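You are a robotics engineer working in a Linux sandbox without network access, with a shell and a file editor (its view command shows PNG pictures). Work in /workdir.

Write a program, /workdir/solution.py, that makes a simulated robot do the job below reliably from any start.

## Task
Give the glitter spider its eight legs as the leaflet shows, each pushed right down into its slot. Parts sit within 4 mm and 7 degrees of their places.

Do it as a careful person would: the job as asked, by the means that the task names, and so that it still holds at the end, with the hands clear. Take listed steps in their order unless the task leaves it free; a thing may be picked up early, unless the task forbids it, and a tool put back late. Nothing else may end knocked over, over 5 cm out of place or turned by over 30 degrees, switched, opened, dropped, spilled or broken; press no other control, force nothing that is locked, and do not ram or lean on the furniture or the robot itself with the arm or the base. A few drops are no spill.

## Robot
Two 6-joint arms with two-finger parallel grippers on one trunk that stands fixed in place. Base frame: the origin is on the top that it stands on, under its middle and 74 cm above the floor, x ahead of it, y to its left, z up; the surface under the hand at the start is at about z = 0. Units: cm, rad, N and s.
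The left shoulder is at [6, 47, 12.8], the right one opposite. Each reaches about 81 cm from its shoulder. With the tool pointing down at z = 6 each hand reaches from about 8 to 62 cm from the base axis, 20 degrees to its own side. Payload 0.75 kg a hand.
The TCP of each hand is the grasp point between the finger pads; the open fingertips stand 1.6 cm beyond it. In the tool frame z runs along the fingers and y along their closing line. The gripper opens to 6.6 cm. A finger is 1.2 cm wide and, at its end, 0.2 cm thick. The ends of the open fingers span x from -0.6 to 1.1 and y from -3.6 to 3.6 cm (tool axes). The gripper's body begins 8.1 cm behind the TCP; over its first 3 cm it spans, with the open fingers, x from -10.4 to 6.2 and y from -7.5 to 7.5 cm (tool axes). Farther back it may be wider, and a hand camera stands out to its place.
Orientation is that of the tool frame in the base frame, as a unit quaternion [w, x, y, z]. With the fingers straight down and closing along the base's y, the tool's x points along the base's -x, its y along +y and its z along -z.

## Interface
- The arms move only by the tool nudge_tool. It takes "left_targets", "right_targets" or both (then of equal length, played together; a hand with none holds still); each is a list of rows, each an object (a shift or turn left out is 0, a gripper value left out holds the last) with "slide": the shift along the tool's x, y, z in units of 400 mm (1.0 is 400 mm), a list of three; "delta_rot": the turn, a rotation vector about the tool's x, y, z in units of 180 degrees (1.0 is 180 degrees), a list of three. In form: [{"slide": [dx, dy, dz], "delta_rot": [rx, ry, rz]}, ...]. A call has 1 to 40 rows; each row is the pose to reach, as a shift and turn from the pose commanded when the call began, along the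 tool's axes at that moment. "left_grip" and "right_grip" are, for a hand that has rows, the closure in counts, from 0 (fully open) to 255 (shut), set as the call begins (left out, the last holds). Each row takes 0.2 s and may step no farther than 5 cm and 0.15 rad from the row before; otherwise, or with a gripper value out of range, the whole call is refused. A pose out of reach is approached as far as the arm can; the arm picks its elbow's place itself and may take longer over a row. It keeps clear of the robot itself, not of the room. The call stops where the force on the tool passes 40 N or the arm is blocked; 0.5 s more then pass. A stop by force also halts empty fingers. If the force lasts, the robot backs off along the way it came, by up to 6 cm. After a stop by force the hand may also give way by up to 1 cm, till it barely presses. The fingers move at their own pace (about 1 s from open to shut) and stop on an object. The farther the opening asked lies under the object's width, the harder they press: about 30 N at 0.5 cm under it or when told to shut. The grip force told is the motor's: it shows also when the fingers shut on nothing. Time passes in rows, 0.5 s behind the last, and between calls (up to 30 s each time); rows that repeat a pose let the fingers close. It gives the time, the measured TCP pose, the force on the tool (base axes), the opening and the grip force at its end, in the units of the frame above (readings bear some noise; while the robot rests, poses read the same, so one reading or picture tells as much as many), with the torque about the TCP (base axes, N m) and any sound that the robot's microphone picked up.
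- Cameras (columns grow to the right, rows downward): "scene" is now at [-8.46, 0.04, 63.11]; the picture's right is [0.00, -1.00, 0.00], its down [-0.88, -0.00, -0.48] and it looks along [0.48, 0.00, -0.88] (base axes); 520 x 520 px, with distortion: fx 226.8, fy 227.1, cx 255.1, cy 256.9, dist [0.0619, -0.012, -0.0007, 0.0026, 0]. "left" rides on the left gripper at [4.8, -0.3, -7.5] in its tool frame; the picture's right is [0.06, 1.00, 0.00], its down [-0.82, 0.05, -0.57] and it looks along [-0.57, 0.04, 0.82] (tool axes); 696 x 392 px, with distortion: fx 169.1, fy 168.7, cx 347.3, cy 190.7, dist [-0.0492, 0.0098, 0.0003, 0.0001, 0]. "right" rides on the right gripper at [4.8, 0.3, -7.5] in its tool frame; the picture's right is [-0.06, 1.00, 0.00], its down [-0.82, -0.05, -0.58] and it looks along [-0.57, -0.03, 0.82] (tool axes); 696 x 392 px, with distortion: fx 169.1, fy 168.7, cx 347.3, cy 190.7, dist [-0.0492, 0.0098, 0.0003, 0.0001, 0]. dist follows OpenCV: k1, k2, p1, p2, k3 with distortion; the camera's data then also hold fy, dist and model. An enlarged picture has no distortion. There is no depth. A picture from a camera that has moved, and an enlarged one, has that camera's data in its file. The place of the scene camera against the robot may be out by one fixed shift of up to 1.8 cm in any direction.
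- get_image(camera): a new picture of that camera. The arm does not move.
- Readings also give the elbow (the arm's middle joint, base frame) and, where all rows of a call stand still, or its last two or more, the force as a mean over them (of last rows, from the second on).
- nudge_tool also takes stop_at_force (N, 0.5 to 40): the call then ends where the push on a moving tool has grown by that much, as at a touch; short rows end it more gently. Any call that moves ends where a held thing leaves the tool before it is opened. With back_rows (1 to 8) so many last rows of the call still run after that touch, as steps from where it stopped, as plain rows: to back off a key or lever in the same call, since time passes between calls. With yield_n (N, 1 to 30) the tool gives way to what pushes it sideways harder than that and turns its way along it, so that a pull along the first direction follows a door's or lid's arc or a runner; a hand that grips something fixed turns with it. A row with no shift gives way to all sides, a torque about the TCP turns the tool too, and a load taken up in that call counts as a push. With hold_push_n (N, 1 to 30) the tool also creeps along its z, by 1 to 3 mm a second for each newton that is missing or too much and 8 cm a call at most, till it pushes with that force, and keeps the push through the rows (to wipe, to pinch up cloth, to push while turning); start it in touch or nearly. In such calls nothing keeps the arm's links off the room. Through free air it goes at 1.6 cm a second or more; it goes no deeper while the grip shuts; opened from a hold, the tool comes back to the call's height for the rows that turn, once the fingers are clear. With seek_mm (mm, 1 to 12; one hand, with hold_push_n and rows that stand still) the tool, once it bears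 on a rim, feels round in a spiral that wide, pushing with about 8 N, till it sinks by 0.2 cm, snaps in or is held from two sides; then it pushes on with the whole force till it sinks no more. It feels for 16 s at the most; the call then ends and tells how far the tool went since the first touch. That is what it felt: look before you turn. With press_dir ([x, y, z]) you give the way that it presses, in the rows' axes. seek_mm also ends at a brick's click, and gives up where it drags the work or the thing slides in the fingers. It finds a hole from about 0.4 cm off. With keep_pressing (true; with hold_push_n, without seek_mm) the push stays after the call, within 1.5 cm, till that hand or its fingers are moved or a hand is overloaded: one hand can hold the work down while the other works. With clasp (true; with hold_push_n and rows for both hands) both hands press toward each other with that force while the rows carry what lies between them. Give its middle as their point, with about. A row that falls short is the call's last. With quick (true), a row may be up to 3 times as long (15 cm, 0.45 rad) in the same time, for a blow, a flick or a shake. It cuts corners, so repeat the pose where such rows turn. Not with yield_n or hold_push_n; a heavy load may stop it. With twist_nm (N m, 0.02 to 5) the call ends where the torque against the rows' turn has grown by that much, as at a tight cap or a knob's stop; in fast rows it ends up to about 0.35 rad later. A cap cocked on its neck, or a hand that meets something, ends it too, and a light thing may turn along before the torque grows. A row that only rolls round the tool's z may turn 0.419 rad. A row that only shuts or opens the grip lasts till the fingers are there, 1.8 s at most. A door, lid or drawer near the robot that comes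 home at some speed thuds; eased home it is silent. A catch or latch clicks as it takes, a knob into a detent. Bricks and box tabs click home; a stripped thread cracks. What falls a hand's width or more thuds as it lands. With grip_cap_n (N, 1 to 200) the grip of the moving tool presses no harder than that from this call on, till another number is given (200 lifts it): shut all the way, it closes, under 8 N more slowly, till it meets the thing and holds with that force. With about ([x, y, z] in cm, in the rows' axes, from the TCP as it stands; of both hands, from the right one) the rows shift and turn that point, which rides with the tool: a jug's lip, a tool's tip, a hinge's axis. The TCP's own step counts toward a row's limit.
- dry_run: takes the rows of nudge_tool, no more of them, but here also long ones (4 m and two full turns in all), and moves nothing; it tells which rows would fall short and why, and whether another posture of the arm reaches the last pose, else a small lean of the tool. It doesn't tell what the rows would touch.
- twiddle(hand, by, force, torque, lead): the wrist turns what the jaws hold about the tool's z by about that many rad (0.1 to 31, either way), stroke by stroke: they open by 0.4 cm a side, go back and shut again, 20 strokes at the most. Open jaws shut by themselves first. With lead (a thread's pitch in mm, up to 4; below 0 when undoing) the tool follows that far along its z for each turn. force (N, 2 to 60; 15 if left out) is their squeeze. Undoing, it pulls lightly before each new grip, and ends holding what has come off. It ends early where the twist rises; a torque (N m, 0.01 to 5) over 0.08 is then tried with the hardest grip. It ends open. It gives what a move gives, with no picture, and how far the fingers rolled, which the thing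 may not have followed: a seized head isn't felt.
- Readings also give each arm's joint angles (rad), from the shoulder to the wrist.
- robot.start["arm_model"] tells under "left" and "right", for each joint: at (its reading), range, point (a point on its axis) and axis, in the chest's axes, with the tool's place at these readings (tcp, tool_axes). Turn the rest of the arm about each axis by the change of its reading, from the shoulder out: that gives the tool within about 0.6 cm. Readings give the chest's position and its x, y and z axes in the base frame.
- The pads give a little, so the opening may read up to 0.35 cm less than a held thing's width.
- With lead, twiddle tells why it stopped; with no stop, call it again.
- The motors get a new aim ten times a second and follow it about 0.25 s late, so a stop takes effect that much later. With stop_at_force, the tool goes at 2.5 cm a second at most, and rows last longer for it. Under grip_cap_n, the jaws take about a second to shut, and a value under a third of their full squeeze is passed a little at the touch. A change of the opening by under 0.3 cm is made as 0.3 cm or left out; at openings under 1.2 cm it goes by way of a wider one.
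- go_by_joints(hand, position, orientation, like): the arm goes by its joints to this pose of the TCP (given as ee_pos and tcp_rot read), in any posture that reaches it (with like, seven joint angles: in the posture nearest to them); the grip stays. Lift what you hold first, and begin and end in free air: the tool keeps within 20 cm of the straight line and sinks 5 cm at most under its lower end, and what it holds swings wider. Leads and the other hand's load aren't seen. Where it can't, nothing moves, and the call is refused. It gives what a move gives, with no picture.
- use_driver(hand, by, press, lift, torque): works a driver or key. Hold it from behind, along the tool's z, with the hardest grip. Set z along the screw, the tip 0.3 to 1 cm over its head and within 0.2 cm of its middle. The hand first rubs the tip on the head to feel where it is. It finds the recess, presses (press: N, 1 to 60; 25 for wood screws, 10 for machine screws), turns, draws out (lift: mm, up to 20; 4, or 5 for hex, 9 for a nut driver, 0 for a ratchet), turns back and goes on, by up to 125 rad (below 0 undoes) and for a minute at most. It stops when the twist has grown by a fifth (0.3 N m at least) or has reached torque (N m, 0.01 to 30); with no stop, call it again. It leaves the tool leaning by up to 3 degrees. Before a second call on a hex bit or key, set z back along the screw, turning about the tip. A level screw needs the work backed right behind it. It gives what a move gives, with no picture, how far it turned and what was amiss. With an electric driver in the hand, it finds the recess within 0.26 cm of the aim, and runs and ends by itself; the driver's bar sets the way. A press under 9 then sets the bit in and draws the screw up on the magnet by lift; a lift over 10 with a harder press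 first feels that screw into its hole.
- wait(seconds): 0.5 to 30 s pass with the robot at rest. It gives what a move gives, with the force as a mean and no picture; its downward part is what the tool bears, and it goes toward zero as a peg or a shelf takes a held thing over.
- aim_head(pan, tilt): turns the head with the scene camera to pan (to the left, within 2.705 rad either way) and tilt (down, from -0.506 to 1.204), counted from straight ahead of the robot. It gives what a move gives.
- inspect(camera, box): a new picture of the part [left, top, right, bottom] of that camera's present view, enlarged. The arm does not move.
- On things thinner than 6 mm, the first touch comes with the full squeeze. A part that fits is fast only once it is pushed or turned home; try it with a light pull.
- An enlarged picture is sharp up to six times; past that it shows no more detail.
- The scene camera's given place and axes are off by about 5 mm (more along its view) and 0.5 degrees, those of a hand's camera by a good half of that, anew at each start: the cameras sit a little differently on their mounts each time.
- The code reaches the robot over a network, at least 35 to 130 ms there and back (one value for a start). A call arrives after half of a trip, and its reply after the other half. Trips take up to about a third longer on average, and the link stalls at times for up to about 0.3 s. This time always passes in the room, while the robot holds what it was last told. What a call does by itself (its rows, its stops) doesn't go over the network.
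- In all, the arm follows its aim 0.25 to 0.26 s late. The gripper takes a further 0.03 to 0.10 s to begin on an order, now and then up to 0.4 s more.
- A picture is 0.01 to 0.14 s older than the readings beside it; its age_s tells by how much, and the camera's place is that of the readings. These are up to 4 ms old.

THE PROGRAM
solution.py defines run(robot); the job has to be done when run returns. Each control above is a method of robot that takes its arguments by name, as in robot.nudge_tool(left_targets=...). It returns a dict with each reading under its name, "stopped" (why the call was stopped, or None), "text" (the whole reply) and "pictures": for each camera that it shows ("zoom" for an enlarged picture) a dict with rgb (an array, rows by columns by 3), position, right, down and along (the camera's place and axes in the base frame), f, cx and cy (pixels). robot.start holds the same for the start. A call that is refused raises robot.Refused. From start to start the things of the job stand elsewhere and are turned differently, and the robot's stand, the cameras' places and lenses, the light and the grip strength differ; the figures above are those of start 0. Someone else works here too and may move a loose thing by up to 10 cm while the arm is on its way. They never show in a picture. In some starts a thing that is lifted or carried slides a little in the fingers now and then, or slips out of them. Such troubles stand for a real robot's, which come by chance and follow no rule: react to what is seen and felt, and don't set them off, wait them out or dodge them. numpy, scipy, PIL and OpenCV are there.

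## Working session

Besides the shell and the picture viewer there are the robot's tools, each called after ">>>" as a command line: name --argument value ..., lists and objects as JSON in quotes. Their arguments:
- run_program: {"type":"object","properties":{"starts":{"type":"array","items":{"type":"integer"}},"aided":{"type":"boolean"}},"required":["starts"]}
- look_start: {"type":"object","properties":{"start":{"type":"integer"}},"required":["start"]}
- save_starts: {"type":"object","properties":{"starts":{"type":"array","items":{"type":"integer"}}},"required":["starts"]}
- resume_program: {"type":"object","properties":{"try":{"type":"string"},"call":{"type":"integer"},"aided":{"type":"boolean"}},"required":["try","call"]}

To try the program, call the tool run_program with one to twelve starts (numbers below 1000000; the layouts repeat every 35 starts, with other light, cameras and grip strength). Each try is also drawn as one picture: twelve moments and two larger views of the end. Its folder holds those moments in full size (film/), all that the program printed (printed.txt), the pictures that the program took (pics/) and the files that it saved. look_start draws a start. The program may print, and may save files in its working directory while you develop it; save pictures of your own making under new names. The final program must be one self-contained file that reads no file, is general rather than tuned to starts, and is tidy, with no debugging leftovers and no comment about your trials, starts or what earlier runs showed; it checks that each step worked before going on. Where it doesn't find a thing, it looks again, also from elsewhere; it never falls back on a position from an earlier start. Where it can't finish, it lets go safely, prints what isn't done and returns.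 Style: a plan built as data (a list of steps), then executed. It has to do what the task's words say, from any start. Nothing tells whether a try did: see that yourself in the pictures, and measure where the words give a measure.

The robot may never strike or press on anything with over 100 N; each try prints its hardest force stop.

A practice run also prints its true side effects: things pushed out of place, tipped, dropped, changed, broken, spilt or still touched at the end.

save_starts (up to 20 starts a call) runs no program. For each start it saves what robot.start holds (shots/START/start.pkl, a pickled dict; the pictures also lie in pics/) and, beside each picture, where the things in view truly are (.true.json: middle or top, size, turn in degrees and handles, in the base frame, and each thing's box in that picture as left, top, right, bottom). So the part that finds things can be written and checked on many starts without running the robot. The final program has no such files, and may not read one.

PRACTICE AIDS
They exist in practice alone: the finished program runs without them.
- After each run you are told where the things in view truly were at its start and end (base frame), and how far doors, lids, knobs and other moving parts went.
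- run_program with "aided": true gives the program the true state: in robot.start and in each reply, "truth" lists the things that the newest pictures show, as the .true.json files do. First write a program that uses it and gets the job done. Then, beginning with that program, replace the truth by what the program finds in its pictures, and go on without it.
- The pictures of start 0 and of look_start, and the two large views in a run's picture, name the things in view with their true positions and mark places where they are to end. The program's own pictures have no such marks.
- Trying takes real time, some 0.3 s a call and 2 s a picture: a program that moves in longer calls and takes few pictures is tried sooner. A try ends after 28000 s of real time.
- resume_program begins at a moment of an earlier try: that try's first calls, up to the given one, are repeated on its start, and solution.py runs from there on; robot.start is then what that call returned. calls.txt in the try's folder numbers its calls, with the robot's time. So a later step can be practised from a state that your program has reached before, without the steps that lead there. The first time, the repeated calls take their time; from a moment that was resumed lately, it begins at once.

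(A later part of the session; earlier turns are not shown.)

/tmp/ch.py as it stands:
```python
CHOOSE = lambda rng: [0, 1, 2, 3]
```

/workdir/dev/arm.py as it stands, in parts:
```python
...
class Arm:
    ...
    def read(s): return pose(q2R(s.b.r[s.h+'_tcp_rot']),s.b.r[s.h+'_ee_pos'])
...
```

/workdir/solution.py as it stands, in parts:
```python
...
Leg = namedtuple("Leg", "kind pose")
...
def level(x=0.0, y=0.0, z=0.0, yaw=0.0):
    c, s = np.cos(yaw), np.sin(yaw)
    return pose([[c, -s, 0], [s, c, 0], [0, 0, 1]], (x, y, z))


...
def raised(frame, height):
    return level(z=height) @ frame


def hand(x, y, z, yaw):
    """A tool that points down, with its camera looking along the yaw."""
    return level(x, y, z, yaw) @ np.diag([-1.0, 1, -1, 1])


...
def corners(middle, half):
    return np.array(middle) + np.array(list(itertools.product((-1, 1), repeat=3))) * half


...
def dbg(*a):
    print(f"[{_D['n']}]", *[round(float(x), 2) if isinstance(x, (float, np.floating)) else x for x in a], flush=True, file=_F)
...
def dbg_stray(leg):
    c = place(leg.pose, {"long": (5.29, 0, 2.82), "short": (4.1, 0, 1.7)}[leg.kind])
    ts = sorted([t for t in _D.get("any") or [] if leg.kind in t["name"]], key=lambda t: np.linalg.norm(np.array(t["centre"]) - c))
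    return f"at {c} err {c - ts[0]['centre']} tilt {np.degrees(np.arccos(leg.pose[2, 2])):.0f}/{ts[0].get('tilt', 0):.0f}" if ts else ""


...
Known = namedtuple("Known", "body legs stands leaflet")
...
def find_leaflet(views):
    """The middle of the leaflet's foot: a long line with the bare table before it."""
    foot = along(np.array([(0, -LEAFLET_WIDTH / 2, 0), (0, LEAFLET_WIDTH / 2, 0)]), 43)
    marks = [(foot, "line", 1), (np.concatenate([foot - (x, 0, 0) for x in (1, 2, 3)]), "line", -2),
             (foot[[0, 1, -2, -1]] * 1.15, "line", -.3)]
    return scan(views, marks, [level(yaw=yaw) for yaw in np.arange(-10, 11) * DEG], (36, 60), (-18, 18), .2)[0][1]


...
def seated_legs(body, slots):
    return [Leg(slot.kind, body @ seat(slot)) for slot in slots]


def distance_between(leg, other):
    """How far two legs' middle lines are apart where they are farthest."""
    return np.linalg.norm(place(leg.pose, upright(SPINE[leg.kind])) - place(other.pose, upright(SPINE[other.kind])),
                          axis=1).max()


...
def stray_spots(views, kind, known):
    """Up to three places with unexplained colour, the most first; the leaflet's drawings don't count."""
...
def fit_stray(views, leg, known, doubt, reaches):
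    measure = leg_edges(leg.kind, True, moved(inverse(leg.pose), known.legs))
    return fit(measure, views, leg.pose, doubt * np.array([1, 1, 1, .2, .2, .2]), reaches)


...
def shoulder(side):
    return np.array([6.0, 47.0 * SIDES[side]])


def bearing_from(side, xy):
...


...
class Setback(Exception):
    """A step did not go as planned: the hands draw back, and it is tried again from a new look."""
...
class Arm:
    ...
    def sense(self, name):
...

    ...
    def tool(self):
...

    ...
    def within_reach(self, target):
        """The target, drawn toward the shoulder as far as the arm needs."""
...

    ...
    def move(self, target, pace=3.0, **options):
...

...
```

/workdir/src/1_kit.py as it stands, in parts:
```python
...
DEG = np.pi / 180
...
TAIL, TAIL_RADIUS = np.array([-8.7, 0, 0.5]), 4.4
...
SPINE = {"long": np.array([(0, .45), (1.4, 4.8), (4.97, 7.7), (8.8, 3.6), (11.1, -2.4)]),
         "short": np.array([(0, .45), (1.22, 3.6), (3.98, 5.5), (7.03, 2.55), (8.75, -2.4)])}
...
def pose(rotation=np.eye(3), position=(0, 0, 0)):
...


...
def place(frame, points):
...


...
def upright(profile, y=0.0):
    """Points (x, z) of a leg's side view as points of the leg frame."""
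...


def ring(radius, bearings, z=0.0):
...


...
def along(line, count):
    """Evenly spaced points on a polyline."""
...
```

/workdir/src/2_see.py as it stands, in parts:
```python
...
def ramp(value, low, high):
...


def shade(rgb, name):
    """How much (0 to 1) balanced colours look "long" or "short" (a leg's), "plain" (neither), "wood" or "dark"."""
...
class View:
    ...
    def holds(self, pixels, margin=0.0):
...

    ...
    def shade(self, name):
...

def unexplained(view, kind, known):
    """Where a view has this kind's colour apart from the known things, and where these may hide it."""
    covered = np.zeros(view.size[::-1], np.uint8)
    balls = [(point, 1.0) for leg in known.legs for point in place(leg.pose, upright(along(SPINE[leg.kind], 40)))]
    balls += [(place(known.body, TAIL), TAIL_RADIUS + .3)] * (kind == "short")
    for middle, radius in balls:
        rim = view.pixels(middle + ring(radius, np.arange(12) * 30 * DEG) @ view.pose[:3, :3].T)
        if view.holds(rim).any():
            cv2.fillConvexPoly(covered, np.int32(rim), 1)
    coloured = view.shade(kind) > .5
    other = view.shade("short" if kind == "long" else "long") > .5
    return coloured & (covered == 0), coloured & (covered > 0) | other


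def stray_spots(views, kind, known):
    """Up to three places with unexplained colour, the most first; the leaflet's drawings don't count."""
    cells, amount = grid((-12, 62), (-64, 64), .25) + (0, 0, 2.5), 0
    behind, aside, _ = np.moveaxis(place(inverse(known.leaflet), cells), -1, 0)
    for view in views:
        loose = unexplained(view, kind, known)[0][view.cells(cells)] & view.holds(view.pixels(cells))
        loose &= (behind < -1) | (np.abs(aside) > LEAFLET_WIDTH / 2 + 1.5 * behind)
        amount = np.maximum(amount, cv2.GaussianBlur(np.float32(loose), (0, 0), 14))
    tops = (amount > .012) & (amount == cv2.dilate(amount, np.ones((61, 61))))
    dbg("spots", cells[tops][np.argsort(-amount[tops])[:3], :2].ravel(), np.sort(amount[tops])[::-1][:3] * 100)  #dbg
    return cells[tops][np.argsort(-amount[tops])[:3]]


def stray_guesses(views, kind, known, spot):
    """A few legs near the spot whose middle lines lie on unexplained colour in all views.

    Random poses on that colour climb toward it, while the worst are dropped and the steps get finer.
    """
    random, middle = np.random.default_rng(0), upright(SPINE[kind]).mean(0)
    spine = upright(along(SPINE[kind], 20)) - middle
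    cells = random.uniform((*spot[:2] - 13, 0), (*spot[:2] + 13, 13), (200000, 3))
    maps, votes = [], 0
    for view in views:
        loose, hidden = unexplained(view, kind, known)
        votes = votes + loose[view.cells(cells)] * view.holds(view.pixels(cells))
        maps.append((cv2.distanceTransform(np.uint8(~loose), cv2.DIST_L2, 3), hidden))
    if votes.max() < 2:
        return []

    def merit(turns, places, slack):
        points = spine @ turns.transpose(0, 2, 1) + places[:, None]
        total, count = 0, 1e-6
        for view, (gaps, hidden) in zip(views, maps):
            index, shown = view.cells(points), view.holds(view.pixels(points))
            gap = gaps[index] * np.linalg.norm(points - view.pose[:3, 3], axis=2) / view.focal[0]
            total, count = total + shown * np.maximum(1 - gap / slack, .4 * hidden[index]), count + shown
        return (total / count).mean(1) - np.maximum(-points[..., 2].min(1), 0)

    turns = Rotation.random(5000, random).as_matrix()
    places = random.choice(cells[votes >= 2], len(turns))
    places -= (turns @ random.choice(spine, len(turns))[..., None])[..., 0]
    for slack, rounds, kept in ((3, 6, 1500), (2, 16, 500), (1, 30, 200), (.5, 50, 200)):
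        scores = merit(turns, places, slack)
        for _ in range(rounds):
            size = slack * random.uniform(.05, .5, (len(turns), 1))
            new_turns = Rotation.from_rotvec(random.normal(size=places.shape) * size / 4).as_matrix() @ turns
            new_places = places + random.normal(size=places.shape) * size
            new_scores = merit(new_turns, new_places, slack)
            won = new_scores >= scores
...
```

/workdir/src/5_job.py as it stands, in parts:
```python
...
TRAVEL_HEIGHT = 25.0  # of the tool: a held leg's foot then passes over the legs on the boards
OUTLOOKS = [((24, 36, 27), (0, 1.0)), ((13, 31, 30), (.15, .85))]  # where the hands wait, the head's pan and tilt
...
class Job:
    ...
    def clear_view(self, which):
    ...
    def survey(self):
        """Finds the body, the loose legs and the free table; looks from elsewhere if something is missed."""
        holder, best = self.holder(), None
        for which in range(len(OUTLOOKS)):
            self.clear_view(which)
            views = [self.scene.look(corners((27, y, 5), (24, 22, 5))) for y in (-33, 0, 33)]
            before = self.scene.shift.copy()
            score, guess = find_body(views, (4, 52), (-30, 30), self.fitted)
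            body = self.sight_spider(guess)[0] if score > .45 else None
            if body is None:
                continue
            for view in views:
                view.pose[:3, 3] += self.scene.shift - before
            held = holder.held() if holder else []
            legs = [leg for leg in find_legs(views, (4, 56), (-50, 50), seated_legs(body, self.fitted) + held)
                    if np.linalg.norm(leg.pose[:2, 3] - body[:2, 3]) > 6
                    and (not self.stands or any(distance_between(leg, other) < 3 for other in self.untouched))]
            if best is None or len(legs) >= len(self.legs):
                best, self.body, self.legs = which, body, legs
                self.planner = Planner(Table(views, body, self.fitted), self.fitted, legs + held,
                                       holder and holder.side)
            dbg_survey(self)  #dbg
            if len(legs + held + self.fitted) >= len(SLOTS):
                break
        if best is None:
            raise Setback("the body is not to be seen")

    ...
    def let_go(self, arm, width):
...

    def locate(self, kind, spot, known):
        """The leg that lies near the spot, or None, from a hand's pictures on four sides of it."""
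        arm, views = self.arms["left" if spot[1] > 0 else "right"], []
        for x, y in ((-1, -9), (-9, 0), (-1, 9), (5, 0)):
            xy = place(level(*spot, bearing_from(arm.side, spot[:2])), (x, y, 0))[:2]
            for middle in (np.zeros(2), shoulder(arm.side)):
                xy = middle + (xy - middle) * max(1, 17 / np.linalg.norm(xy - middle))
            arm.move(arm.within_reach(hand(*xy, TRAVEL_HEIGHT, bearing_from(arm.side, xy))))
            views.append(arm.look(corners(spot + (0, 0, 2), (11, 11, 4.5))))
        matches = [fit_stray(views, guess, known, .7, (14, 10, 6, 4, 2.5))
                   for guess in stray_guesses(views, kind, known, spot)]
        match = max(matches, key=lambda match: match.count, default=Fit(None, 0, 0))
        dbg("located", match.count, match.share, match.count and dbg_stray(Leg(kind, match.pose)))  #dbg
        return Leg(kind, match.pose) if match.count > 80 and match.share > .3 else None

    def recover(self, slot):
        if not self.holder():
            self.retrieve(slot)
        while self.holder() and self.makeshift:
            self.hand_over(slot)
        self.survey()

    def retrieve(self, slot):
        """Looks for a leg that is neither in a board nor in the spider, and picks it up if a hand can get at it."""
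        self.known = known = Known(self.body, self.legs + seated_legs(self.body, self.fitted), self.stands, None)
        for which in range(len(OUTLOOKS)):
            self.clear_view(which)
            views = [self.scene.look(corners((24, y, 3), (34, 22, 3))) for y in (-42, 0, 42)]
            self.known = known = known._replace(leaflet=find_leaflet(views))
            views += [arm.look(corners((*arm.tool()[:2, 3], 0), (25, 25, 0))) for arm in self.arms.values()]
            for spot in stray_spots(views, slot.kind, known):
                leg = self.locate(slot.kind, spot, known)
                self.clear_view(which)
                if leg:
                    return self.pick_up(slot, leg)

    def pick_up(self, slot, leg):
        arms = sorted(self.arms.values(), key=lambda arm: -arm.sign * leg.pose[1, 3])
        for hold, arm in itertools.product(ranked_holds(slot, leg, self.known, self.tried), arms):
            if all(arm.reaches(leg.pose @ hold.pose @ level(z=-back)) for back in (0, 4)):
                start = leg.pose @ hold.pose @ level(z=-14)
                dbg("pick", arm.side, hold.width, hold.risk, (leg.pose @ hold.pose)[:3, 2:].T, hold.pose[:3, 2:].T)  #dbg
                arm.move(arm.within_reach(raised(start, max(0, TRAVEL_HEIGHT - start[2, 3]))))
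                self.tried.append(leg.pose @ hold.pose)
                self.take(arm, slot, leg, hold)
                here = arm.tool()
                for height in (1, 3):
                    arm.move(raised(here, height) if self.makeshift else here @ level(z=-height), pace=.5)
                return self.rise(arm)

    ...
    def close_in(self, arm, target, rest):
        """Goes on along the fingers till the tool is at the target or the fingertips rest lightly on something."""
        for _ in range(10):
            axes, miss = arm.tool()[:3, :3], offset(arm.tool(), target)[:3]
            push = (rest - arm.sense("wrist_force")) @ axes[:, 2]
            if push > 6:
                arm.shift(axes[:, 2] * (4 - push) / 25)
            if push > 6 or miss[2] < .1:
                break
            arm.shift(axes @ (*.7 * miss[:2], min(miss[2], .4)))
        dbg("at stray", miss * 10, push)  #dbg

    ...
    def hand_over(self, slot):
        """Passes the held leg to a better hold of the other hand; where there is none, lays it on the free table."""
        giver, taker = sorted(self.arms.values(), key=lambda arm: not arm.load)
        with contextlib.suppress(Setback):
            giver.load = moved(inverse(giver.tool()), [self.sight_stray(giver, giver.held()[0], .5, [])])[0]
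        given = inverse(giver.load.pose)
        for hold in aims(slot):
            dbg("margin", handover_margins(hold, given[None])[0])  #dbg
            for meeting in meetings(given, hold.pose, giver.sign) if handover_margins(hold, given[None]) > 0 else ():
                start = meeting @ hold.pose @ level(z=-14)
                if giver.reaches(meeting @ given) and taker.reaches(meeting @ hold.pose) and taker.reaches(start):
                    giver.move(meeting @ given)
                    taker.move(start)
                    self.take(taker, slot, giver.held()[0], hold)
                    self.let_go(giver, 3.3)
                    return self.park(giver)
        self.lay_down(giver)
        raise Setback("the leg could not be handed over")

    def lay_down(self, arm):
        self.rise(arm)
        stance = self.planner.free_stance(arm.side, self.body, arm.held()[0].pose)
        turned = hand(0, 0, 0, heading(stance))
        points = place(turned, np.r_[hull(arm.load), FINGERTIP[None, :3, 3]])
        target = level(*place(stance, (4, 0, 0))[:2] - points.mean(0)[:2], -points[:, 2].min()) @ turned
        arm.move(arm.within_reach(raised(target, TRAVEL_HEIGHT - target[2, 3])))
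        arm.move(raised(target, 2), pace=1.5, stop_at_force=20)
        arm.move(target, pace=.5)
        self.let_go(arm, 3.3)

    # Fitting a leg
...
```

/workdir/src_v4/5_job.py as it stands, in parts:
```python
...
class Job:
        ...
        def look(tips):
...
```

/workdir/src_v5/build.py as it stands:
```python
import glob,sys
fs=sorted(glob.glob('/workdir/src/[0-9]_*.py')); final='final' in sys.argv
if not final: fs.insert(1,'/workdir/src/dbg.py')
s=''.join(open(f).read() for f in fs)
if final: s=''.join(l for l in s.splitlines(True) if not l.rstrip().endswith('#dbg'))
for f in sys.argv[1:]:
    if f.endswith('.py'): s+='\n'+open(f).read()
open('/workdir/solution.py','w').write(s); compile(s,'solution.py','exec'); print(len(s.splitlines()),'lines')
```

View /tmp/m.png

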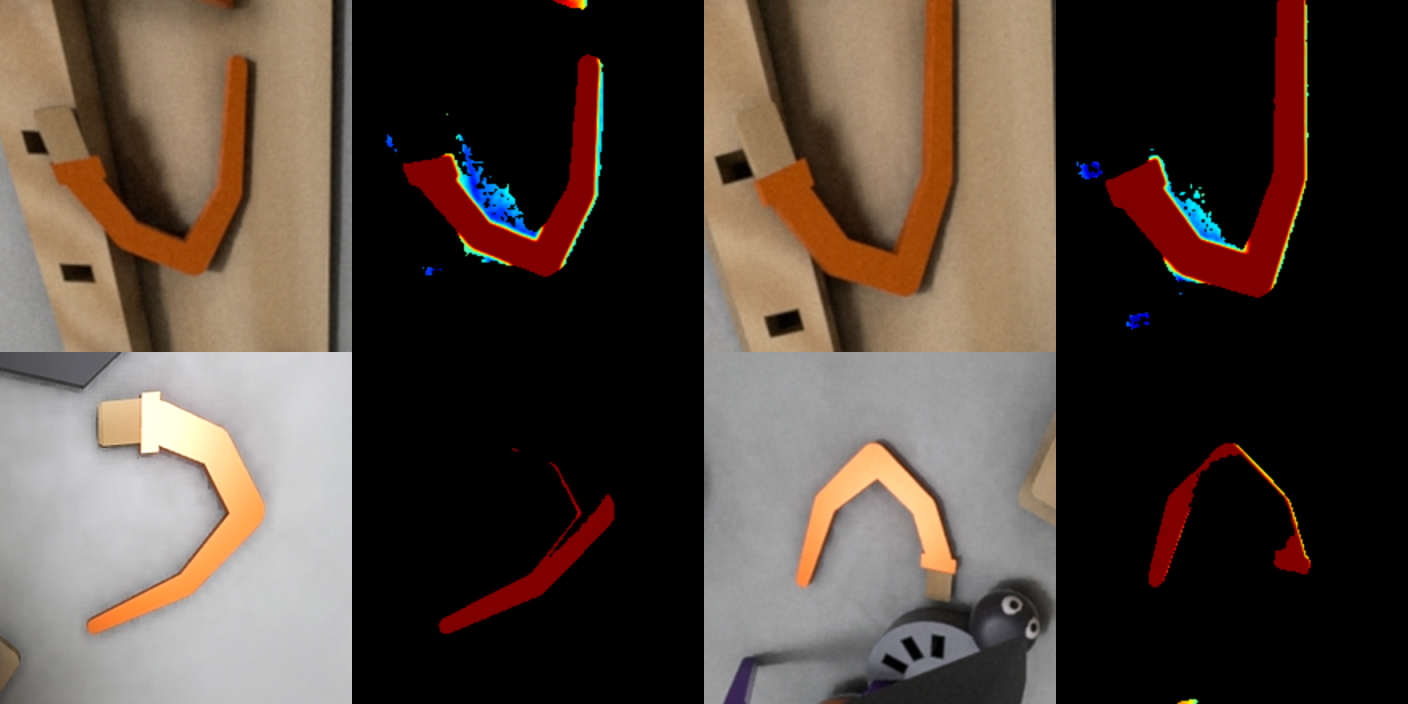

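```bash
cd /workdir && cp -r src src_v6 && python3 - <<'EOF'
import re
p='src/2_see.py'; s=open(p).read()
a=s.index('def unexplained'); b=s.index('def stray_spots')
s=s[:a]+'''def unexplained(view, kind, known):
    """Where a view has this kind's colour apart from the known things, and where these, shadow or glare may hide it."""
    covered = np.zeros(view.size[::-1], np.uint8)
    balls = [(point, 1.0) for leg in known.legs for point in place(leg.pose, upright(along(SPINE[leg.kind], 40)))]
    balls += [(place(known.body, TAIL), TAIL_RADIUS + .3)] * (kind == "short")
    for middle, radius in balls:
        rim = view.pixels(middle + ring(radius, np.arange(12) * 30 * DEG) @ view.pose[:3, :3].T)
        if view.holds(rim).any():
            cv2.fillConvexPoly(covered, np.int32(rim), 1)
    coloured, light = view.shade(kind) > .5, view.rgb.max(2)
    other = view.shade("short" if kind == "long" else "long") > .5
    return coloured & (covered == 0) & (light > 55), coloured | other | (light <= 55) | (light > 235)


'''+s[b:]
a=s.index('def stray_guesses'); b=s.index('    turns = Rotation.random(5000')
s=s[:a]+'''def stray_guesses(views, kind, known, spot):
    """A few legs near the spot whose middle lines lie on the unexplained colour in all views, and cover it.

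    Random poses on that colour climb toward it, while the worst are dropped and the steps get finer.
    """
    random, middle = np.random.default_rng(0), upright(SPINE[kind]).mean(0)
    spine = upright(along(SPINE[kind], 20)) - middle
    cells = random.uniform((*spot[:2] - 13, 0), (*spot[:2] + 13, 13), (200000, 3))
    masks = [unexplained(view, kind, known) for view in views]
    hits = [loose[view.cells(cells)] & view.holds(view.pixels(cells)) for view, (loose, _) in zip(views, masks)]
    likely = np.sum(hits, 0) >= 2
    if not likely.any():
        return []
    clues = [(view, cv2.distanceTransform(np.uint8(~loose), cv2.DIST_L2, 3), hidden,
              view.pixels(random.choice(cells[likely & hit], 12)))
             for view, (loose, hidden), hit in zip(views, masks, hits) if (likely & hit).any()]

    def merit(turns, places, slack):
        points, total = spine @ turns.transpose(0, 2, 1) + places[:, None], 0
        for view, gaps, hidden, marks in clues:
            pixels, index = view.pixels(points), view.cells(points)
            scale = np.linalg.norm(places - view.pose[:3, 3], axis=1)[:, None] / view.focal[0]
            on_colour = np.where(view.holds(pixels), np.maximum(1 - gaps[index] * scale / slack, .4 * hidden[index]), .4)
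            apart = np.abs((pixels @ (1, 1j))[..., None] - marks @ (1, 1j)).min(1) * scale
            total += .65 * on_colour.mean(1) + .35 * ramp(apart, slack + 1, .3).mean(1)
        return total / len(clues) - np.maximum(-points[..., 2].min(1), 0)

'''+s[b:]
s=s.replace('random.choice(cells[votes >= 2], len(turns))','random.choice(cells[likely], len(turns))')
open(p,'w').write(s)
EOF
time python3 dev/h0.py 021 | fold -w 200
```

```text
0 ok 0.78 | 1 ok 0.84 | 2 ok 0.82 | 3 ok 0.78 | 4 ok 0.68 | 5 ok 0.65 | 6 ok 0.53 | 7 ok 0.73 | 8 ok 0.64 | 9 ok 0.43 | 10 ok 0.73 | 11 ok 0.56 | 12 ok 0.60 | 13 ok 0.47 | 14 ok 0.68 | 15 ok 0.67 | 16
 ok 0.58 | 17 ok 0.70 | 18 none 0.13 | 19 none 0.10 | 20 none 0.12 | 21 none 0.57 | 22 ok 0.56 | 23 none 0.12 | 24 none 0.12 | 25 ok 0.67 | 26 none 0.16 | 27 ok 0.54 | 28 ok 0.58 | 29 ok 0.37 | 30 non
e 0.34 | 31 ok 0.41 | 32 none 0.16 | 33 none 0.15 | 34 ok 0.43 | 35 ok 0.38 | 36 ok 0.78 | 37 ok 0.84 | 38 ok 0.66 | 39 ok 0.62 | 40 ok 0.40 | 41 none 0.52 | 42 ok 0.33 | 43 ok 0.31 | 44 ok 0.52 | 45 
none 0.34 | 46 ok 0.51 | 47 ok 0.33 | 
real	2m32.499s
user	2m38.964s
sys	0m2.014s
```

```bash
cd /workdir && python3 dev/h0.py 021 21 30 41 45 2>&1 | cut -c1-120
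```

```text
21 none 0.57 | ('/workdir/runs/021_start5', 574) None
    [ 31.4 -34.5   6.7] 17 -> [ 31.4 -33.7   5.9] 0 345
    [ 29.8 -36.5   6.3] 27 -> [ 29.5 -37.1   4.4] 39 45
    [ 31.5 -34.9   5.7] 119 -> [ 31.8 -34.5   4.3] 122 192
    [ 31.5 -34.5   4.9] 14 -> [ 31.3 -33.4   5.4] 7 158
    [ 28.4 -35.5  10.3] 23 -> [ 28.4 -35.4  10.3] 22 62
    [ 29.  -36.9   8.2] 28 -> [ 29.3 -36.7   7.6] 31 87
30 none 0.34 | ('/workdir/runs/021_start7', 433) None
    [ 33.4 -35.1   6.1] 21 -> [ 33.  -34.7   6.3] 7 87
    [ 33.2 -35.6   7.2] 3 -> [ 32.8 -35.2   5.9] 8 142
    [ 33.3 -35.    6.8] 82 -> [ 33.3 -34.6   6.5] 82 65
    [ 33.3 -35.4   6.4] 55 -> [ 32.8 -35.3   5.6] 60 49
    [ 33.3 -36.2   5.4] 4 -> [ 32.8 -35.3   5.8] 7 155
    [ 33.1 -36.1   7. ] 23 -> [ 32.6 -36.1   5.9] 21 125
41 none 0.52 | ('/workdir/runs/021_start13', 264) None
    [ 37.2 -24.1   8. ] 7 -> [ 36.7 -23.8   7.3] 1 366
    [ 37.  -23.1   7.3] 6 -> [ 36.7 -22.8   7.4] 0 178
    [ 37.2 -23.2   7.2] 13 -> [ 36.7 -23.8   7.3] 1 330
    [ 37.3 -24.6   7.2] 21 -> [ 36.8 -23.8   7.3] 1 358
    [ 37.1 -23.7   7.5] 13 -> [ 36.7 -22.9   7.4] 1 185
    [ 37.3 -22.5   7.2] 23 -> [ 36.7 -22.6   7.2] 18 125
45 none 0.34 | ('/workdir/runs/021_start14', 244) None
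    [ 35.2 -38.8   6.6] 9 -> [ 35.1 -38.    6.9] 1 217
    [ 34.9 -38.    6.1] 13 -> [ 35.2 -37.9   6.6] 3 249
    [ 35.  -38.    6.2] 4 -> [ 35.1 -38.    5.5] 6 137
    [ 35.1 -38.6   6. ] 23 -> [ 35.2 -38.3   4.7] 18 94
    [ 34.8 -37.3   7.2] 12 -> [ 35.  -37.1   7.3] 3 204
    [ 35.2 -38.9   4.6] 109 -> [ 35.5 -39.1   4.5] 112 164
```

View /tmp/m.png

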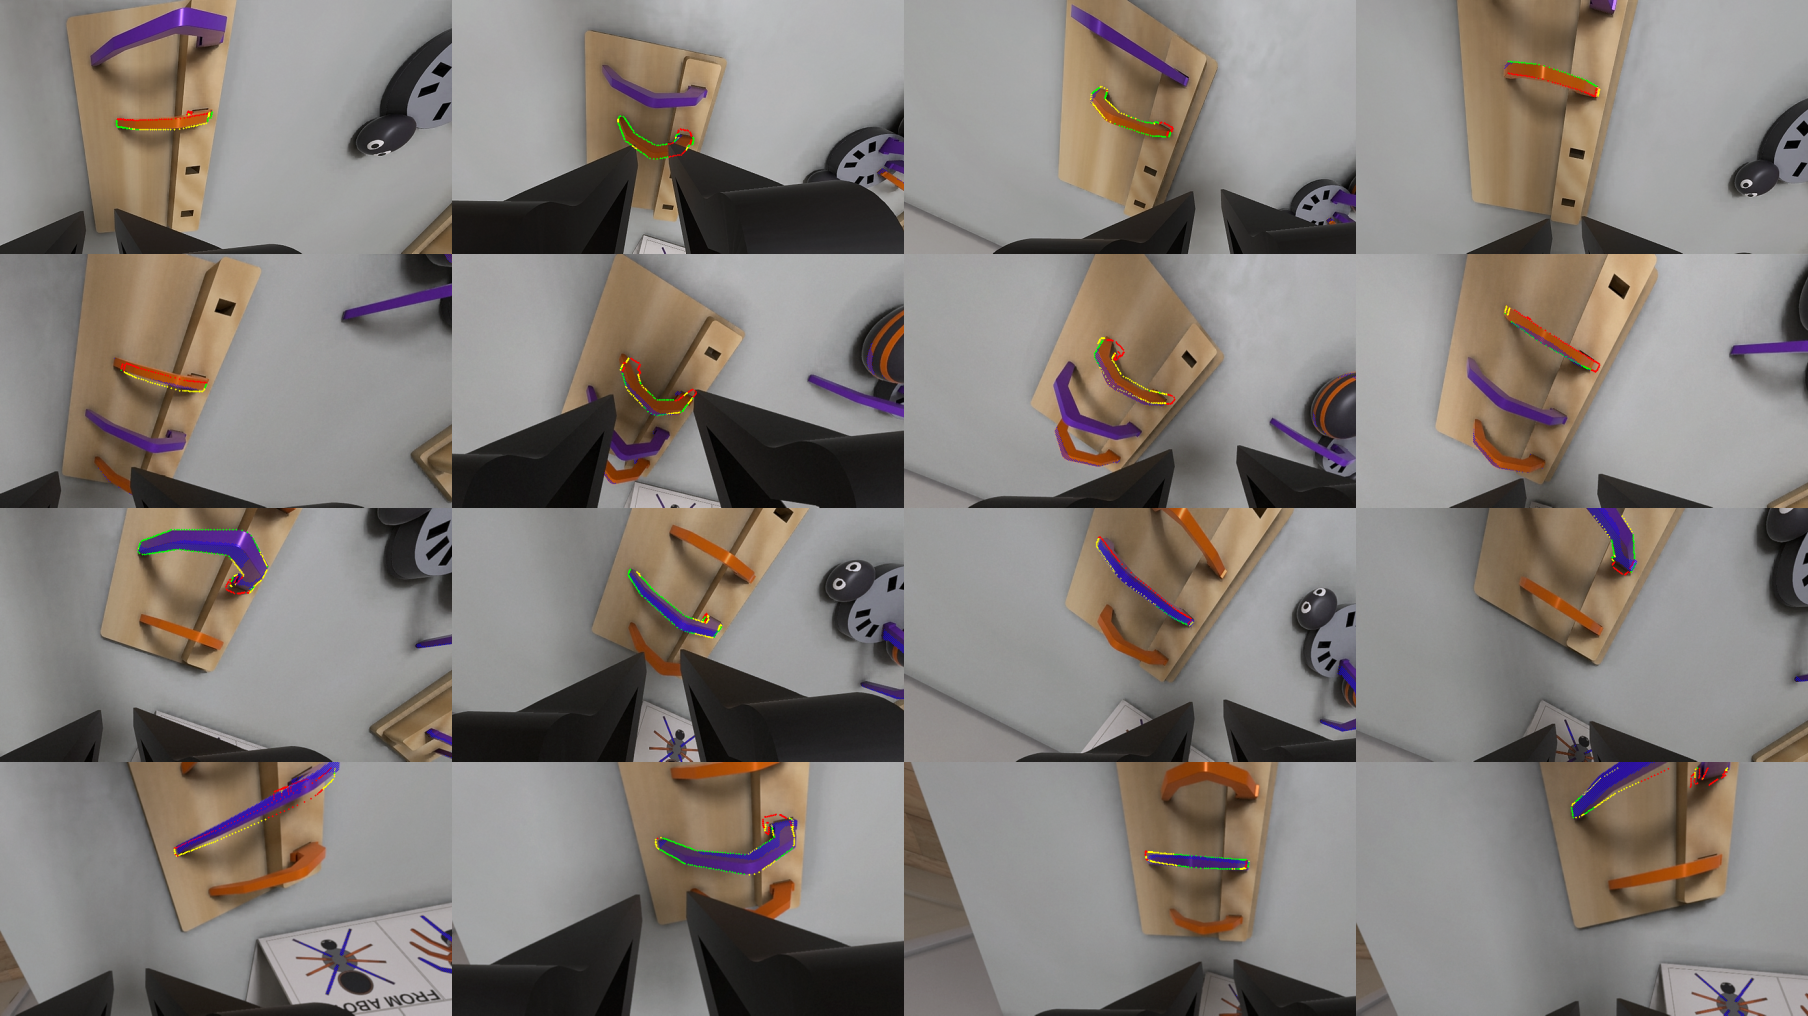

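```bash
cd /workdir && python3 - <<'EOF'
p='src/5_job.py'; s=open(p).read()
old=s[s.index('    def locate(self'):s.index('    def recover(self')]
new='''    def locate(self, kind, spot, turn):
        """The leg that lies near the spot, or None, from a hand's pictures on four sides of it."""
        arm, views = self.arms["left" if spot[1] > 0 else "right"], []
        for x, y in ((-1, -9), (-9, 0), (-1, 9), (5, 0)):
            xy = place(level(*spot, bearing_from(arm.side, spot[:2]) + turn), (x, y, 0))[:2]
            for middle in (np.zeros(2), shoulder(arm.side)):
                xy = middle + (xy - middle) * max(1, 17 / np.linalg.norm(xy - middle))
            arm.move(arm.within_reach(hand(*xy, TRAVEL_HEIGHT, bearing_from(arm.side, xy))))
            views.append(arm.look(corners(spot + (0, 0, 2), (11, 11, 4.5))))
        matches = [fit_stray(views, guess, self.known, .7, (14, 10, 6, 4, 2.5))
                   for guess in stray_guesses(views, kind, self.known, spot)]
        for match in sorted(matches, key=lambda match: -match.count):
            leg = Leg(kind, match.pose)
            dbg("located", match.count, match.share, dbg_stray(leg))  #dbg
            if match.share < .25 or match.count < 80:
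                break
            if all(distance_between(leg, other) > 3.5 for other in self.known.legs):
                return leg
        return None

'''
s=s.replace(old,new)
old=s[s.index('        self.known = known = Known('):s.index('    def pick_up(self')]
new='''        for which in range(len(OUTLOOKS)):
            self.clear_view(which)
            views = [self.scene.look(corners((24, y, 3), (34, 22, 3))) for y in (-42, 0, 42)]
            self.known = Known(self.body, self.legs + seated_legs(self.body, self.fitted), self.stands,
                               find_leaflet(views))
            views += [arm.look(corners((*arm.tool()[:2, 3], 0), (25, 25, 0))) for arm in self.arms.values()]
            for spot in stray_spots(views, slot.kind, self.known):
                leg = self.locate(slot.kind, spot, turn=45 * DEG * which)
                self.clear_view(which)
                if leg:
                    return self.pick_up(slot, leg)

'''
s=s.replace(old,new)
s=s.replace('''        arm.move(raised(target, 2), pace=1.5, stop_at_force=20)
        arm.move(target, pace=.5)
        self.let_go(arm, 3.3)
''','''        arm.move(raised(target, 3), pace=1.5, stop_at_force=20)
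        self.close_in(arm, target, arm.sense("wrist_force"))
        self.let_go(arm, 3.3)
''')
s=s.replace('raise Setback("the leg could not be handed over")','raise Setback("the leg had to be laid down for a new hold")')
s=s.replace('"""Goes on along the fingers till the tool is at the target or the fingertips rest lightly on something."""','"""Goes on along the fingers till the tool is at the target or rests lightly on something."""')
open(p,'w').write(s)
EOF
cat dev/r.py; echo 'CHOOSE = lambda rng: [4,5,6,7]' > /tmp/ch.py; python3 src/build.py dev/x2.py /tmp/ch.py && python3 -m pyflakes solution.py 2>&1 | head
```

```text
import sys,glob,re
# recovery log: r.py RUN [from to] 
for d in sorted(glob.glob(f'/workdir/runs/{sys.argv[1]}*'),key=lambda d:int(re.search(r'start(\d+)',d)[1])):
    print(d.split('/')[-1]); a,b=map(int,sys.argv[2:4]) if len(sys.argv)>3 else (0,9999)
    for l in open(d+'/dbg.txt'):
        m=re.match(r'\[(\d+)\]',l)
        if m and a<=int(m[1])<=b and re.search(r'DROP|spots|located|holds|pick|stray|width|margin|SETBACK|FAILED|DONE|in\?|stance'+('|sight load|survey' if len(sys.argv)>4 else ''),l):
            print(re.sub(r'\[ ','[',re.sub(r'\s+',' ',l.replace('np.float64','')))[:170])
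1775 lines
python3.13: No module named pyflakes
```

>>> run_program --starts '[10,11,12,15,16,17,19,20]' --aided true

```text
start 10: the program ran to its end; ended at 3083 s after 2304 calls; force stops 0; side effects: spider leg6 on the floor; picture: runs/022_start10/film.png
truly, at the start (base frame, cm): spider body middle [30.4, -6.3, 3.4], turned 95.0 degrees; long spider leg middle [20.6, -36.4, 7.0], turned -75.0 degrees; short spider leg middle [26.1, -33.7, 5.9], turned -75.0 degrees; long spider leg middle [32.2, -33.3, 7.0], turned -75.0 degrees; short spider leg middle [37.7, -30.6, 5.9], turned -75.0 degrees; short spider leg middle [21.2, 30.2, 5.9], turned 75.0 degrees; short spider leg middle [27.0, 28.6, 5.9], turned 75.0 degrees; long spider leg middle [33.1, 28.2, 7.0], turned 75.0 degrees; long spider leg middle [38.9, 26.6, 7.0], turned 75.0 degrees; spider fittings board middle [29.3, -34.1, 2.1], turned -75.0 degrees; spider parts board middle [30.1, 28.9, 2.1], turned -105.0 degrees; spider leaflet middle [55.7, -5.6, 13.3], turned -89.0 degrees
truly, at the end (base frame, cm): spider body middle [19.7, -3.6, 3.4], turned 150.0 degrees; long spider leg middle [19.8, -37.1, 7.0], turned -74.0 degrees; short spider leg middle [25.6, -7.0, 4.7], turned -48.0 degrees; long spider leg middle [22.2, -9.9, 5.8], turned -80.0 degrees; short spider leg middle [27.7, -3.4, 4.7], turned -13.0 degrees; short spider leg middle [30.8, 66.0, -73.6], turned 84.0 degrees; short spider leg middle [13.8, -0.1, 4.7], turned 166.0 degrees; long spider leg middle [12.9, -4.6, 5.8], turned -160.0 degrees; long spider leg middle [38.2, 27.0, 7.0], turned 73.0 degrees; spider fittings board middle [28.3, -34.5, 2.1], turned -74.0 degrees; spider parts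 board middle [29.5, 29.4, 2.1], turned -107.0 degrees
Setback: the right hand does not see the leg in its fingers.
Setback: the second left leg was not right down.
Setback: the second left leg was not right down.
Setback: the second left leg is not in its slot.
Setback: the tab does not go into the second left slot.
Setback: the right hand does not see the leg in its fingers.
Setback: the tab does not go into the second left slot.
Setback: the tab does not go into the second left slot.
Setback: the tab does not go into the second left slot.
Setback: the tab does not go into the second left slot.
Setback: the tab does not go into the second left slot.
Setback: the third right leg is not in its slot.
Setback: the second left leg is not in its slot.

start 11: the program ran to its end; ended at 1398 s after 958 calls; force stops 0; side effects: none; picture: runs/022_start11/film.png
truly, at the start (base frame, cm): spider body middle [22.6, 1.3, 3.4], turned -58.0 degrees; long spider leg middle [19.2, -23.6, 7.0], turned -106.0 degrees; short spider leg middle [25.3, -24.2, 5.9], turned -106.0 degrees; long spider leg middle [30.7, -27.0, 7.0], turned -106.0 degrees; short spider leg middle [36.8, -27.6, 5.9], turned -106.0 degrees; short spider leg middle [20.3, 28.1, 5.9], turned 96.0 degrees; short spider leg middle [26.3, 28.7, 5.9], turned 96.0 degrees; long spider leg middle [32.1, 30.6, 7.0], turned 96.0 degrees; long spider leg middle [38.1, 31.2, 7.0], turned 96.0 degrees; spider parts board middle [29.1, 30.1, 2.1], turned -84.0 degrees; spider fittings board middle [27.8, -26.1, 2.1], turned -106.0 degrees; spider leaflet middle [55.9, -1.5, 13.3], turned -94.0 degrees
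truly, at the end (base frame, cm): spider body middle [23.9, 1.6, 3.4], turned -15.0 degrees; long spider leg middle [26.8, -8.1, 5.8], turned -66.0 degrees; short spider leg middle [29.4, -4.3, 4.7], turned -32.0 degrees; long spider leg middle [19.8, 7.1, 5.8], turned 115.0 degrees; short spider leg middle [30.5, -0.2, 4.7], turned 3.0 degrees; short spider leg middle [16.2, -0.8, 4.7], turned -178.0 degrees; short spider leg middle [17.3, 3.3, 4.7], turned 148.0 degrees; long spider leg middle [30.2, 4.3, 5.8], turned 35.0 degrees; long spider leg middle [16.5, -5.2, 5.8], turned -146.0 degrees; spider parts board middle [28.8, 30.5, 2.1], turned -85.0 degrees; spider fittings board middle [27.3, -26.7, 2.1], turned -106.0 degrees
Setback: the right hand does not see the fallen leg where it was.
Setback: the right hand does not see the fallen leg where it was.
Setback: the right hand does not see the fallen leg where it was.

start 12: the program ran to its end; ended at 890 s after 546 calls; force stops 0; side effects: none; picture: runs/022_start12/film.png
truly, at the start (base frame, cm): spider body middle [26.1, 2.8, 3.4], turned -99.0 degrees; long spider leg middle [25.5, -30.6, 7.0], turned -66.0 degrees; short spider leg middle [30.5, -27.1, 5.9], turned -66.0 degrees; long spider leg middle [36.4, -25.8, 7.0], turned -66.0 degrees; short spider leg middle [41.4, -22.2, 5.9], turned -66.0 degrees; short spider leg middle [23.8, 26.1, 5.9], turned 103.0 degrees; short spider leg middle [29.7, 27.5, 5.9], turned 103.0 degrees; long spider leg middle [35.2, 30.0, 7.0], turned 103.0 degrees; long spider leg middle [41.1, 31.4, 7.0], turned 103.0 degrees; spider parts board middle [32.3, 29.1, 2.1], turned -77.0 degrees; spider fittings board middle [33.6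, -26.9, 2.1], turned -66.0 degrees; spider leaflet middle [60.8, 2.3, 13.3], turned -91.0 degrees
truly, at the end (base frame, cm): spider body middle [24.9, -0.4, 3.4], turned -144.0 degrees; long spider leg middle [24.9, -31.3, 7.0], turned -65.0 degrees; short spider leg middle [11.1, -19.6, 4.2], turned -150.0 degrees; long spider leg middle [31.7, -0.6, 5.8], turned -13.0 degrees; short spider leg middle [15.4, 38.0, -64.8], turned 42.0 degrees; short spider leg middle [30.3, 3.7, 4.7], turned 20.0 degrees; short spider leg middle [29.2, 27.9, 5.9], turned 102.0 degrees; long spider leg middle [23.0, -7.0, 5.8], turned -94.0 degrees; long spider leg middle [40.7, 31.6, 7.0], turned 102.0 degrees; spider parts board middle [31.8, 29.5, 2.1], turned -78.0 degrees; spider fittings board middle [32.9, -27.5, 2.1], turned -65.0 degrees
Setback: the left hand does not see the fallen leg where it was.
Setback: the left hand does not see the fallen leg where it was.
Setback: the left hand does not see the fallen leg where it was.
Setback: the left hand does not see the fallen leg where it was.
Setback: the left hand does not see the fallen leg where it was.
Setback: the left hand does not see the fallen leg where it was.
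Setback: the left hand does not see the fallen leg where it was.
Setback: the left hand does not see the fallen leg where it was.
Setback: the left hand does not see the fallen leg where it was.
Setback: the left hand does not see the fallen leg where it was.

start 15: the program ran to its end; ended at 1164 s after 871 calls; force stops 0; side effects: spider leg6 on the floor; spider leg2 is still touched; picture: runs/022_start15/film.png
truly, at the start (base frame, cm): spider body middle [37.9, 0.5, 3.4], turned 30.0 degrees; long spider leg middle [24.9, -27.0, 7.0], turned -85.0 degrees; short spider leg middle [30.8, -25.3, 5.9], turned -85.0 degrees; long spider leg middle [36.8, -25.9, 7.0], turned -85.0 degrees; short spider leg middle [42.7, -24.2, 5.9], turned -85.0 degrees; short spider leg middle [25.8, 29.1, 5.9], turned 77.0 degrees; short spider leg middle [31.7, 27.8, 5.9], turned 77.0 degrees; long spider leg middle [37.8, 27.7, 7.0], turned 77.0 degrees; long spider leg middle [43.6, 26.4, 7.0], turned 77.0 degrees; spider fittings board middle [33.8, -26.1, 2.1], turned -85.0 degrees; spider parts board middle [34.8, 28.2, 2.1], turned -103.0 degrees; spider leaflet middle [61.6, 6.8, 13.3], turned -91.0 degrees
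truly, at the end (base frame, cm): spider body middle [21.1, 4.0, 3.4], turned 27.0 degrees; long spider leg middle [24.1, -27.5, 7.0], turned -84.0 degrees; short spider leg middle [8.3, -34.6, 3.2], turned -13.0 degrees; long spider leg middle [14.5, 5.4, 5.8], turned 156.0 degrees; short spider leg middle [15.0, 0.9, 4.7], turned -171.0 degrees; short spider leg middle [29.1, 70.1, -73.6], turned 46.0 degrees; short spider leg middle [27.3, 7.0, 4.7], turned 43.0 degrees; long spider leg middle [24.0, 10.2, 5.8], turned 76.0 degrees; long spider leg middle [43.3, 26.5, 7.0], turned 77.0 degrees; spider fittings board middle [32.9, -26.6, 2.1], turned -84.0 degrees; spider parts board middle [34.4, 28.4, 2.1], turned -103.0 degrees
Setback: the right hand does not see the fallen leg where it was.
Setback: the right hand does not see the leg in its fingers.
Setback: the right hand does not see the leg in its fingers.
Setback: the right hand does not see the leg in its fingers.
Setback: the right hand does not see the leg in its fingers.
Setback: the right hand does not see the leg in its fingers.
Setback: the right hand does not see the leg in its fingers.
Setback: the right hand does not see the leg in its fingers.
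Setback: the right hand does not see the leg in its fingers.
Setback: the right arm was stopped: stopped in row 5 (right hand): the held thi.

start 16: the program ran to its end; ended at 1406 s after 988 calls; force stops 0; side effects: none; picture: runs/022_start16/film.png
truly, at the start (base frame, cm): spider body middle [38.1, -4.0, 3.4], turned 67.0 degrees; long spider leg middle [27.3, -34.5, 7.0], turned -87.0 degrees; short spider leg middle [33.2, -32.9, 5.9], turned -87.0 degrees; long spider leg middle [39.3, -33.8, 7.0], turned -87.0 degrees; short spider leg middle [45.2, -32.2, 5.9], turned -87.0 degrees; short spider leg middle [26.1, 28.9, 5.9], turned 75.0 degrees; short spider leg middle [31.9, 27.4, 5.9], turned 75.0 degrees; long spider leg middle [38.0, 27.0, 7.0], turned 75.0 degrees; long spider leg middle [43.8, 25.4, 7.0], turned 75.0 degrees; spider parts board middle [35.0, 27.6, 2.1], turned -105.0 degrees; spider fittings board middle [36.2, -33.9, 2.1], turned -87.0 degrees; spider leaflet middle [61.9, 0.8, 13.3], turned -90.0 degrees
truly, at the end (base frame, cm): spider body middle [21.1, 4.5, 3.4], turned 39.0 degrees; long spider leg middle [14.3, 4.6, 5.8], turned 167.0 degrees; short spider leg middle [15.8, 0.3, 4.7], turned -160.0 degrees; long spider leg middle [30.6, 1.1, 5.8], turned -13.0 degrees; short spider leg middle [18.3, -3.0, 4.7], turned -126.0 degrees; short spider leg middle [29.0, 5.5, 4.7], turned 22.0 degrees; short spider leg middle [26.5, 8.7, 4.7], turned 54.0 degrees; long spider leg middle [22.8, 11.2, 5.8], turned 87.0 degrees; long spider leg middle [22.3, -5.5, 5.8], turned -90.0 degrees; spider fittings board middle [35.3, -34.4, 2.1], turned -85.0 degrees; spider parts board middle [34.0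, 28.2, 2.1], turned -106.0 degrees

start 17: the program ran to its end; ended at 1228 s after 869 calls; force stops 0; side effects: none; picture: runs/022_start17/film.png
truly, at the start (base frame, cm): spider body middle [19.0, -1.6, 3.4], turned 42.0 degrees; long spider leg middle [15.8, -30.9, 7.0], turned -83.0 degrees; short spider leg middle [21.6, -29.0, 5.9], turned -83.0 degrees; long spider leg middle [27.7, -29.4, 7.0], turned -83.0 degrees; short spider leg middle [33.5, -27.5, 5.9], turned -83.0 degrees; short spider leg middle [13.4, 26.0, 5.9], turned 89.0 degrees; short spider leg middle [19.4, 25.8, 5.9], turned 89.0 degrees; long spider leg middle [25.4, 26.9, 7.0], turned 89.0 degrees; long spider leg middle [31.4, 26.8, 7.0], turned 89.0 degrees; spider parts board middle [22.3, 26.8, 2.1], turned -91.0 degrees; spider fittings board middle [24.6, -29.8, 2.1], turned -83.0 degrees; spider leaflet middle [51.7, -8.3, 13.3], turned -91.0 degrees
truly, at the end (base frame, cm): spider body middle [21.7, 3.6, 3.4], turned 12.0 degrees; long spider leg middle [28.6, -3.7, 5.8], turned -38.0 degrees; short spider leg middle [15.0, 2.1, 4.7], turned 175.0 degrees; long spider leg middle [15.5, 6.6, 5.8], turned 143.0 degrees; short spider leg middle [15.9, -2.0, 4.7], turned -151.0 degrees; short spider leg middle [29.2, 0.9, 4.7], turned -5.0 degrees; short spider leg middle [28.3, 4.9, 4.7], turned 29.0 degrees; long spider leg middle [25.9, 8.9, 5.8], turned 63.0 degrees; long spider leg middle [18.3, -5.9, 5.8], turned -117.0 degrees; spider fittings board middle [24.3, -30.2, 2.1], turned -82.0 degrees; spider parts board middle [21.9, 27.6, 2.1], turned -92.0 degrees; spider leaflet middle [51.7, -8.3, 13.3], turned -91.0 degrees

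start 19: the program ran to its end; ended at 1195 s after 823 calls; force stops 0; side effects: none; picture: runs/022_start19/film.png
truly, at the start (base frame, cm): spider body middle [30.7, -4.4, 3.4], turned 43.0 degrees; long spider leg middle [26.7, -29.5, 7.0], turned -102.0 degrees; short spider leg middle [32.8, -29.6, 5.9], turned -102.0 degrees; long spider leg middle [38.4, -32.0, 7.0], turned -102.0 degrees; short spider leg middle [44.5, -32.1, 5.9], turned -102.0 degrees; short spider leg middle [25.5, 23.3, 5.9], turned 90.0 degrees; short spider leg middle [31.5, 23.3, 5.9], turned 90.0 degrees; long spider leg middle [37.5, 24.6, 7.0], turned 90.0 degrees; long spider leg middle [43.5, 24.6, 7.0], turned 90.0 degrees; spider fittings board middle [35.5, -31.3, 2.1], turned -102.0 degrees; spider parts board middle [34.4, 24.4, 2.1], turned -90.0 degrees; spider leaflet middle [61.5, -3.2, 13.3], turned -88.0 degrees
truly, at the end (base frame, cm): spider body middle [21.6, -0.5, 3.4], turned -2.0 degrees; long spider leg middle [26.6, -9.2, 5.8], turned -51.0 degrees; short spider leg middle [28.3, -0.8, 4.7], turned 15.0 degrees; long spider leg middle [15.9, -8.8, 5.8], turned -132.0 degrees; short spider leg middle [28.2, -5.0, 4.7], turned -20.0 degrees; short spider leg middle [14.8, -0.3, 4.7], turned 161.0 degrees; short spider leg middle [14.6, -4.5, 4.7], turned -165.0 degrees; long spider leg middle [27.1, 3.5, 5.8], turned 48.0 degrees; long spider leg middle [16.3, 3.9, 5.8], turned 128.0 degrees; spider fittings board middle [34.8, -31.6, 2.1], turned -101.0 degrees; spider parts board middle [33.7, 25.0, 2.1], turned -92.0 degrees

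start 20: the program ran to its end; ended at 1340 s after 961 calls; force stops 0; side effects: none; picture: runs/022_start20/film.png
truly, at the start (base frame, cm): spider body middle [34.0, -1.9, 3.4], turned 38.0 degrees; long spider leg middle [19.9, -28.1, 7.0], turned -92.0 degrees; short spider leg middle [25.9, -27.0, 5.9], turned -92.0 degrees; long spider leg middle [31.9, -28.4, 7.0], turned -92.0 degrees; short spider leg middle [37.9, -27.4, 5.9], turned -92.0 degrees; short spider leg middle [22.4, 30.4, 5.9], turned 100.0 degrees; short spider leg middle [28.3, 31.4, 5.9], turned 100.0 degrees; long spider leg middle [34.0, 33.6, 7.0], turned 100.0 degrees; long spider leg middle [39.9, 34.6, 7.0], turned 100.0 degrees; spider parts board middle [31.0, 32.9, 2.1], turned -80.0 degrees; spider fittings board middle [28.8, -28.3, 2.1], turned -92.0 degrees; spider leaflet middle [56.2, -1.6, 13.3], turned -92.0 degrees
truly, at the end (base frame, cm): spider body middle [21.1, 3.9, 3.4], turned 39.0 degrees; long spider leg middle [14.3, 4.0, 5.8], turned 167.0 degrees; short spider leg middle [15.7, -0.3, 4.7], turned -160.0 degrees; long spider leg middle [30.5, 0.4, 5.8], turned -13.0 degrees; short spider leg middle [18.3, -3.6, 4.7], turned -126.0 degrees; short spider leg middle [26.5, 8.0, 4.7], turned 54.0 degrees; short spider leg middle [29.0, 4.8, 4.7], turned 21.0 degrees; long spider leg middle [22.8, 10.5, 5.8], turned 87.0 degrees; long spider leg middle [22.3, -6.1, 5.8], turned -91.0 degrees; spider parts board middle [30.1, 33.5, 2.1], turned -81.0 degrees; spider fittings board middle [28.2, -28.9, 2.1], turned -90.0 degrees
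Setback: the leg had to be laid down for a new hold.
```

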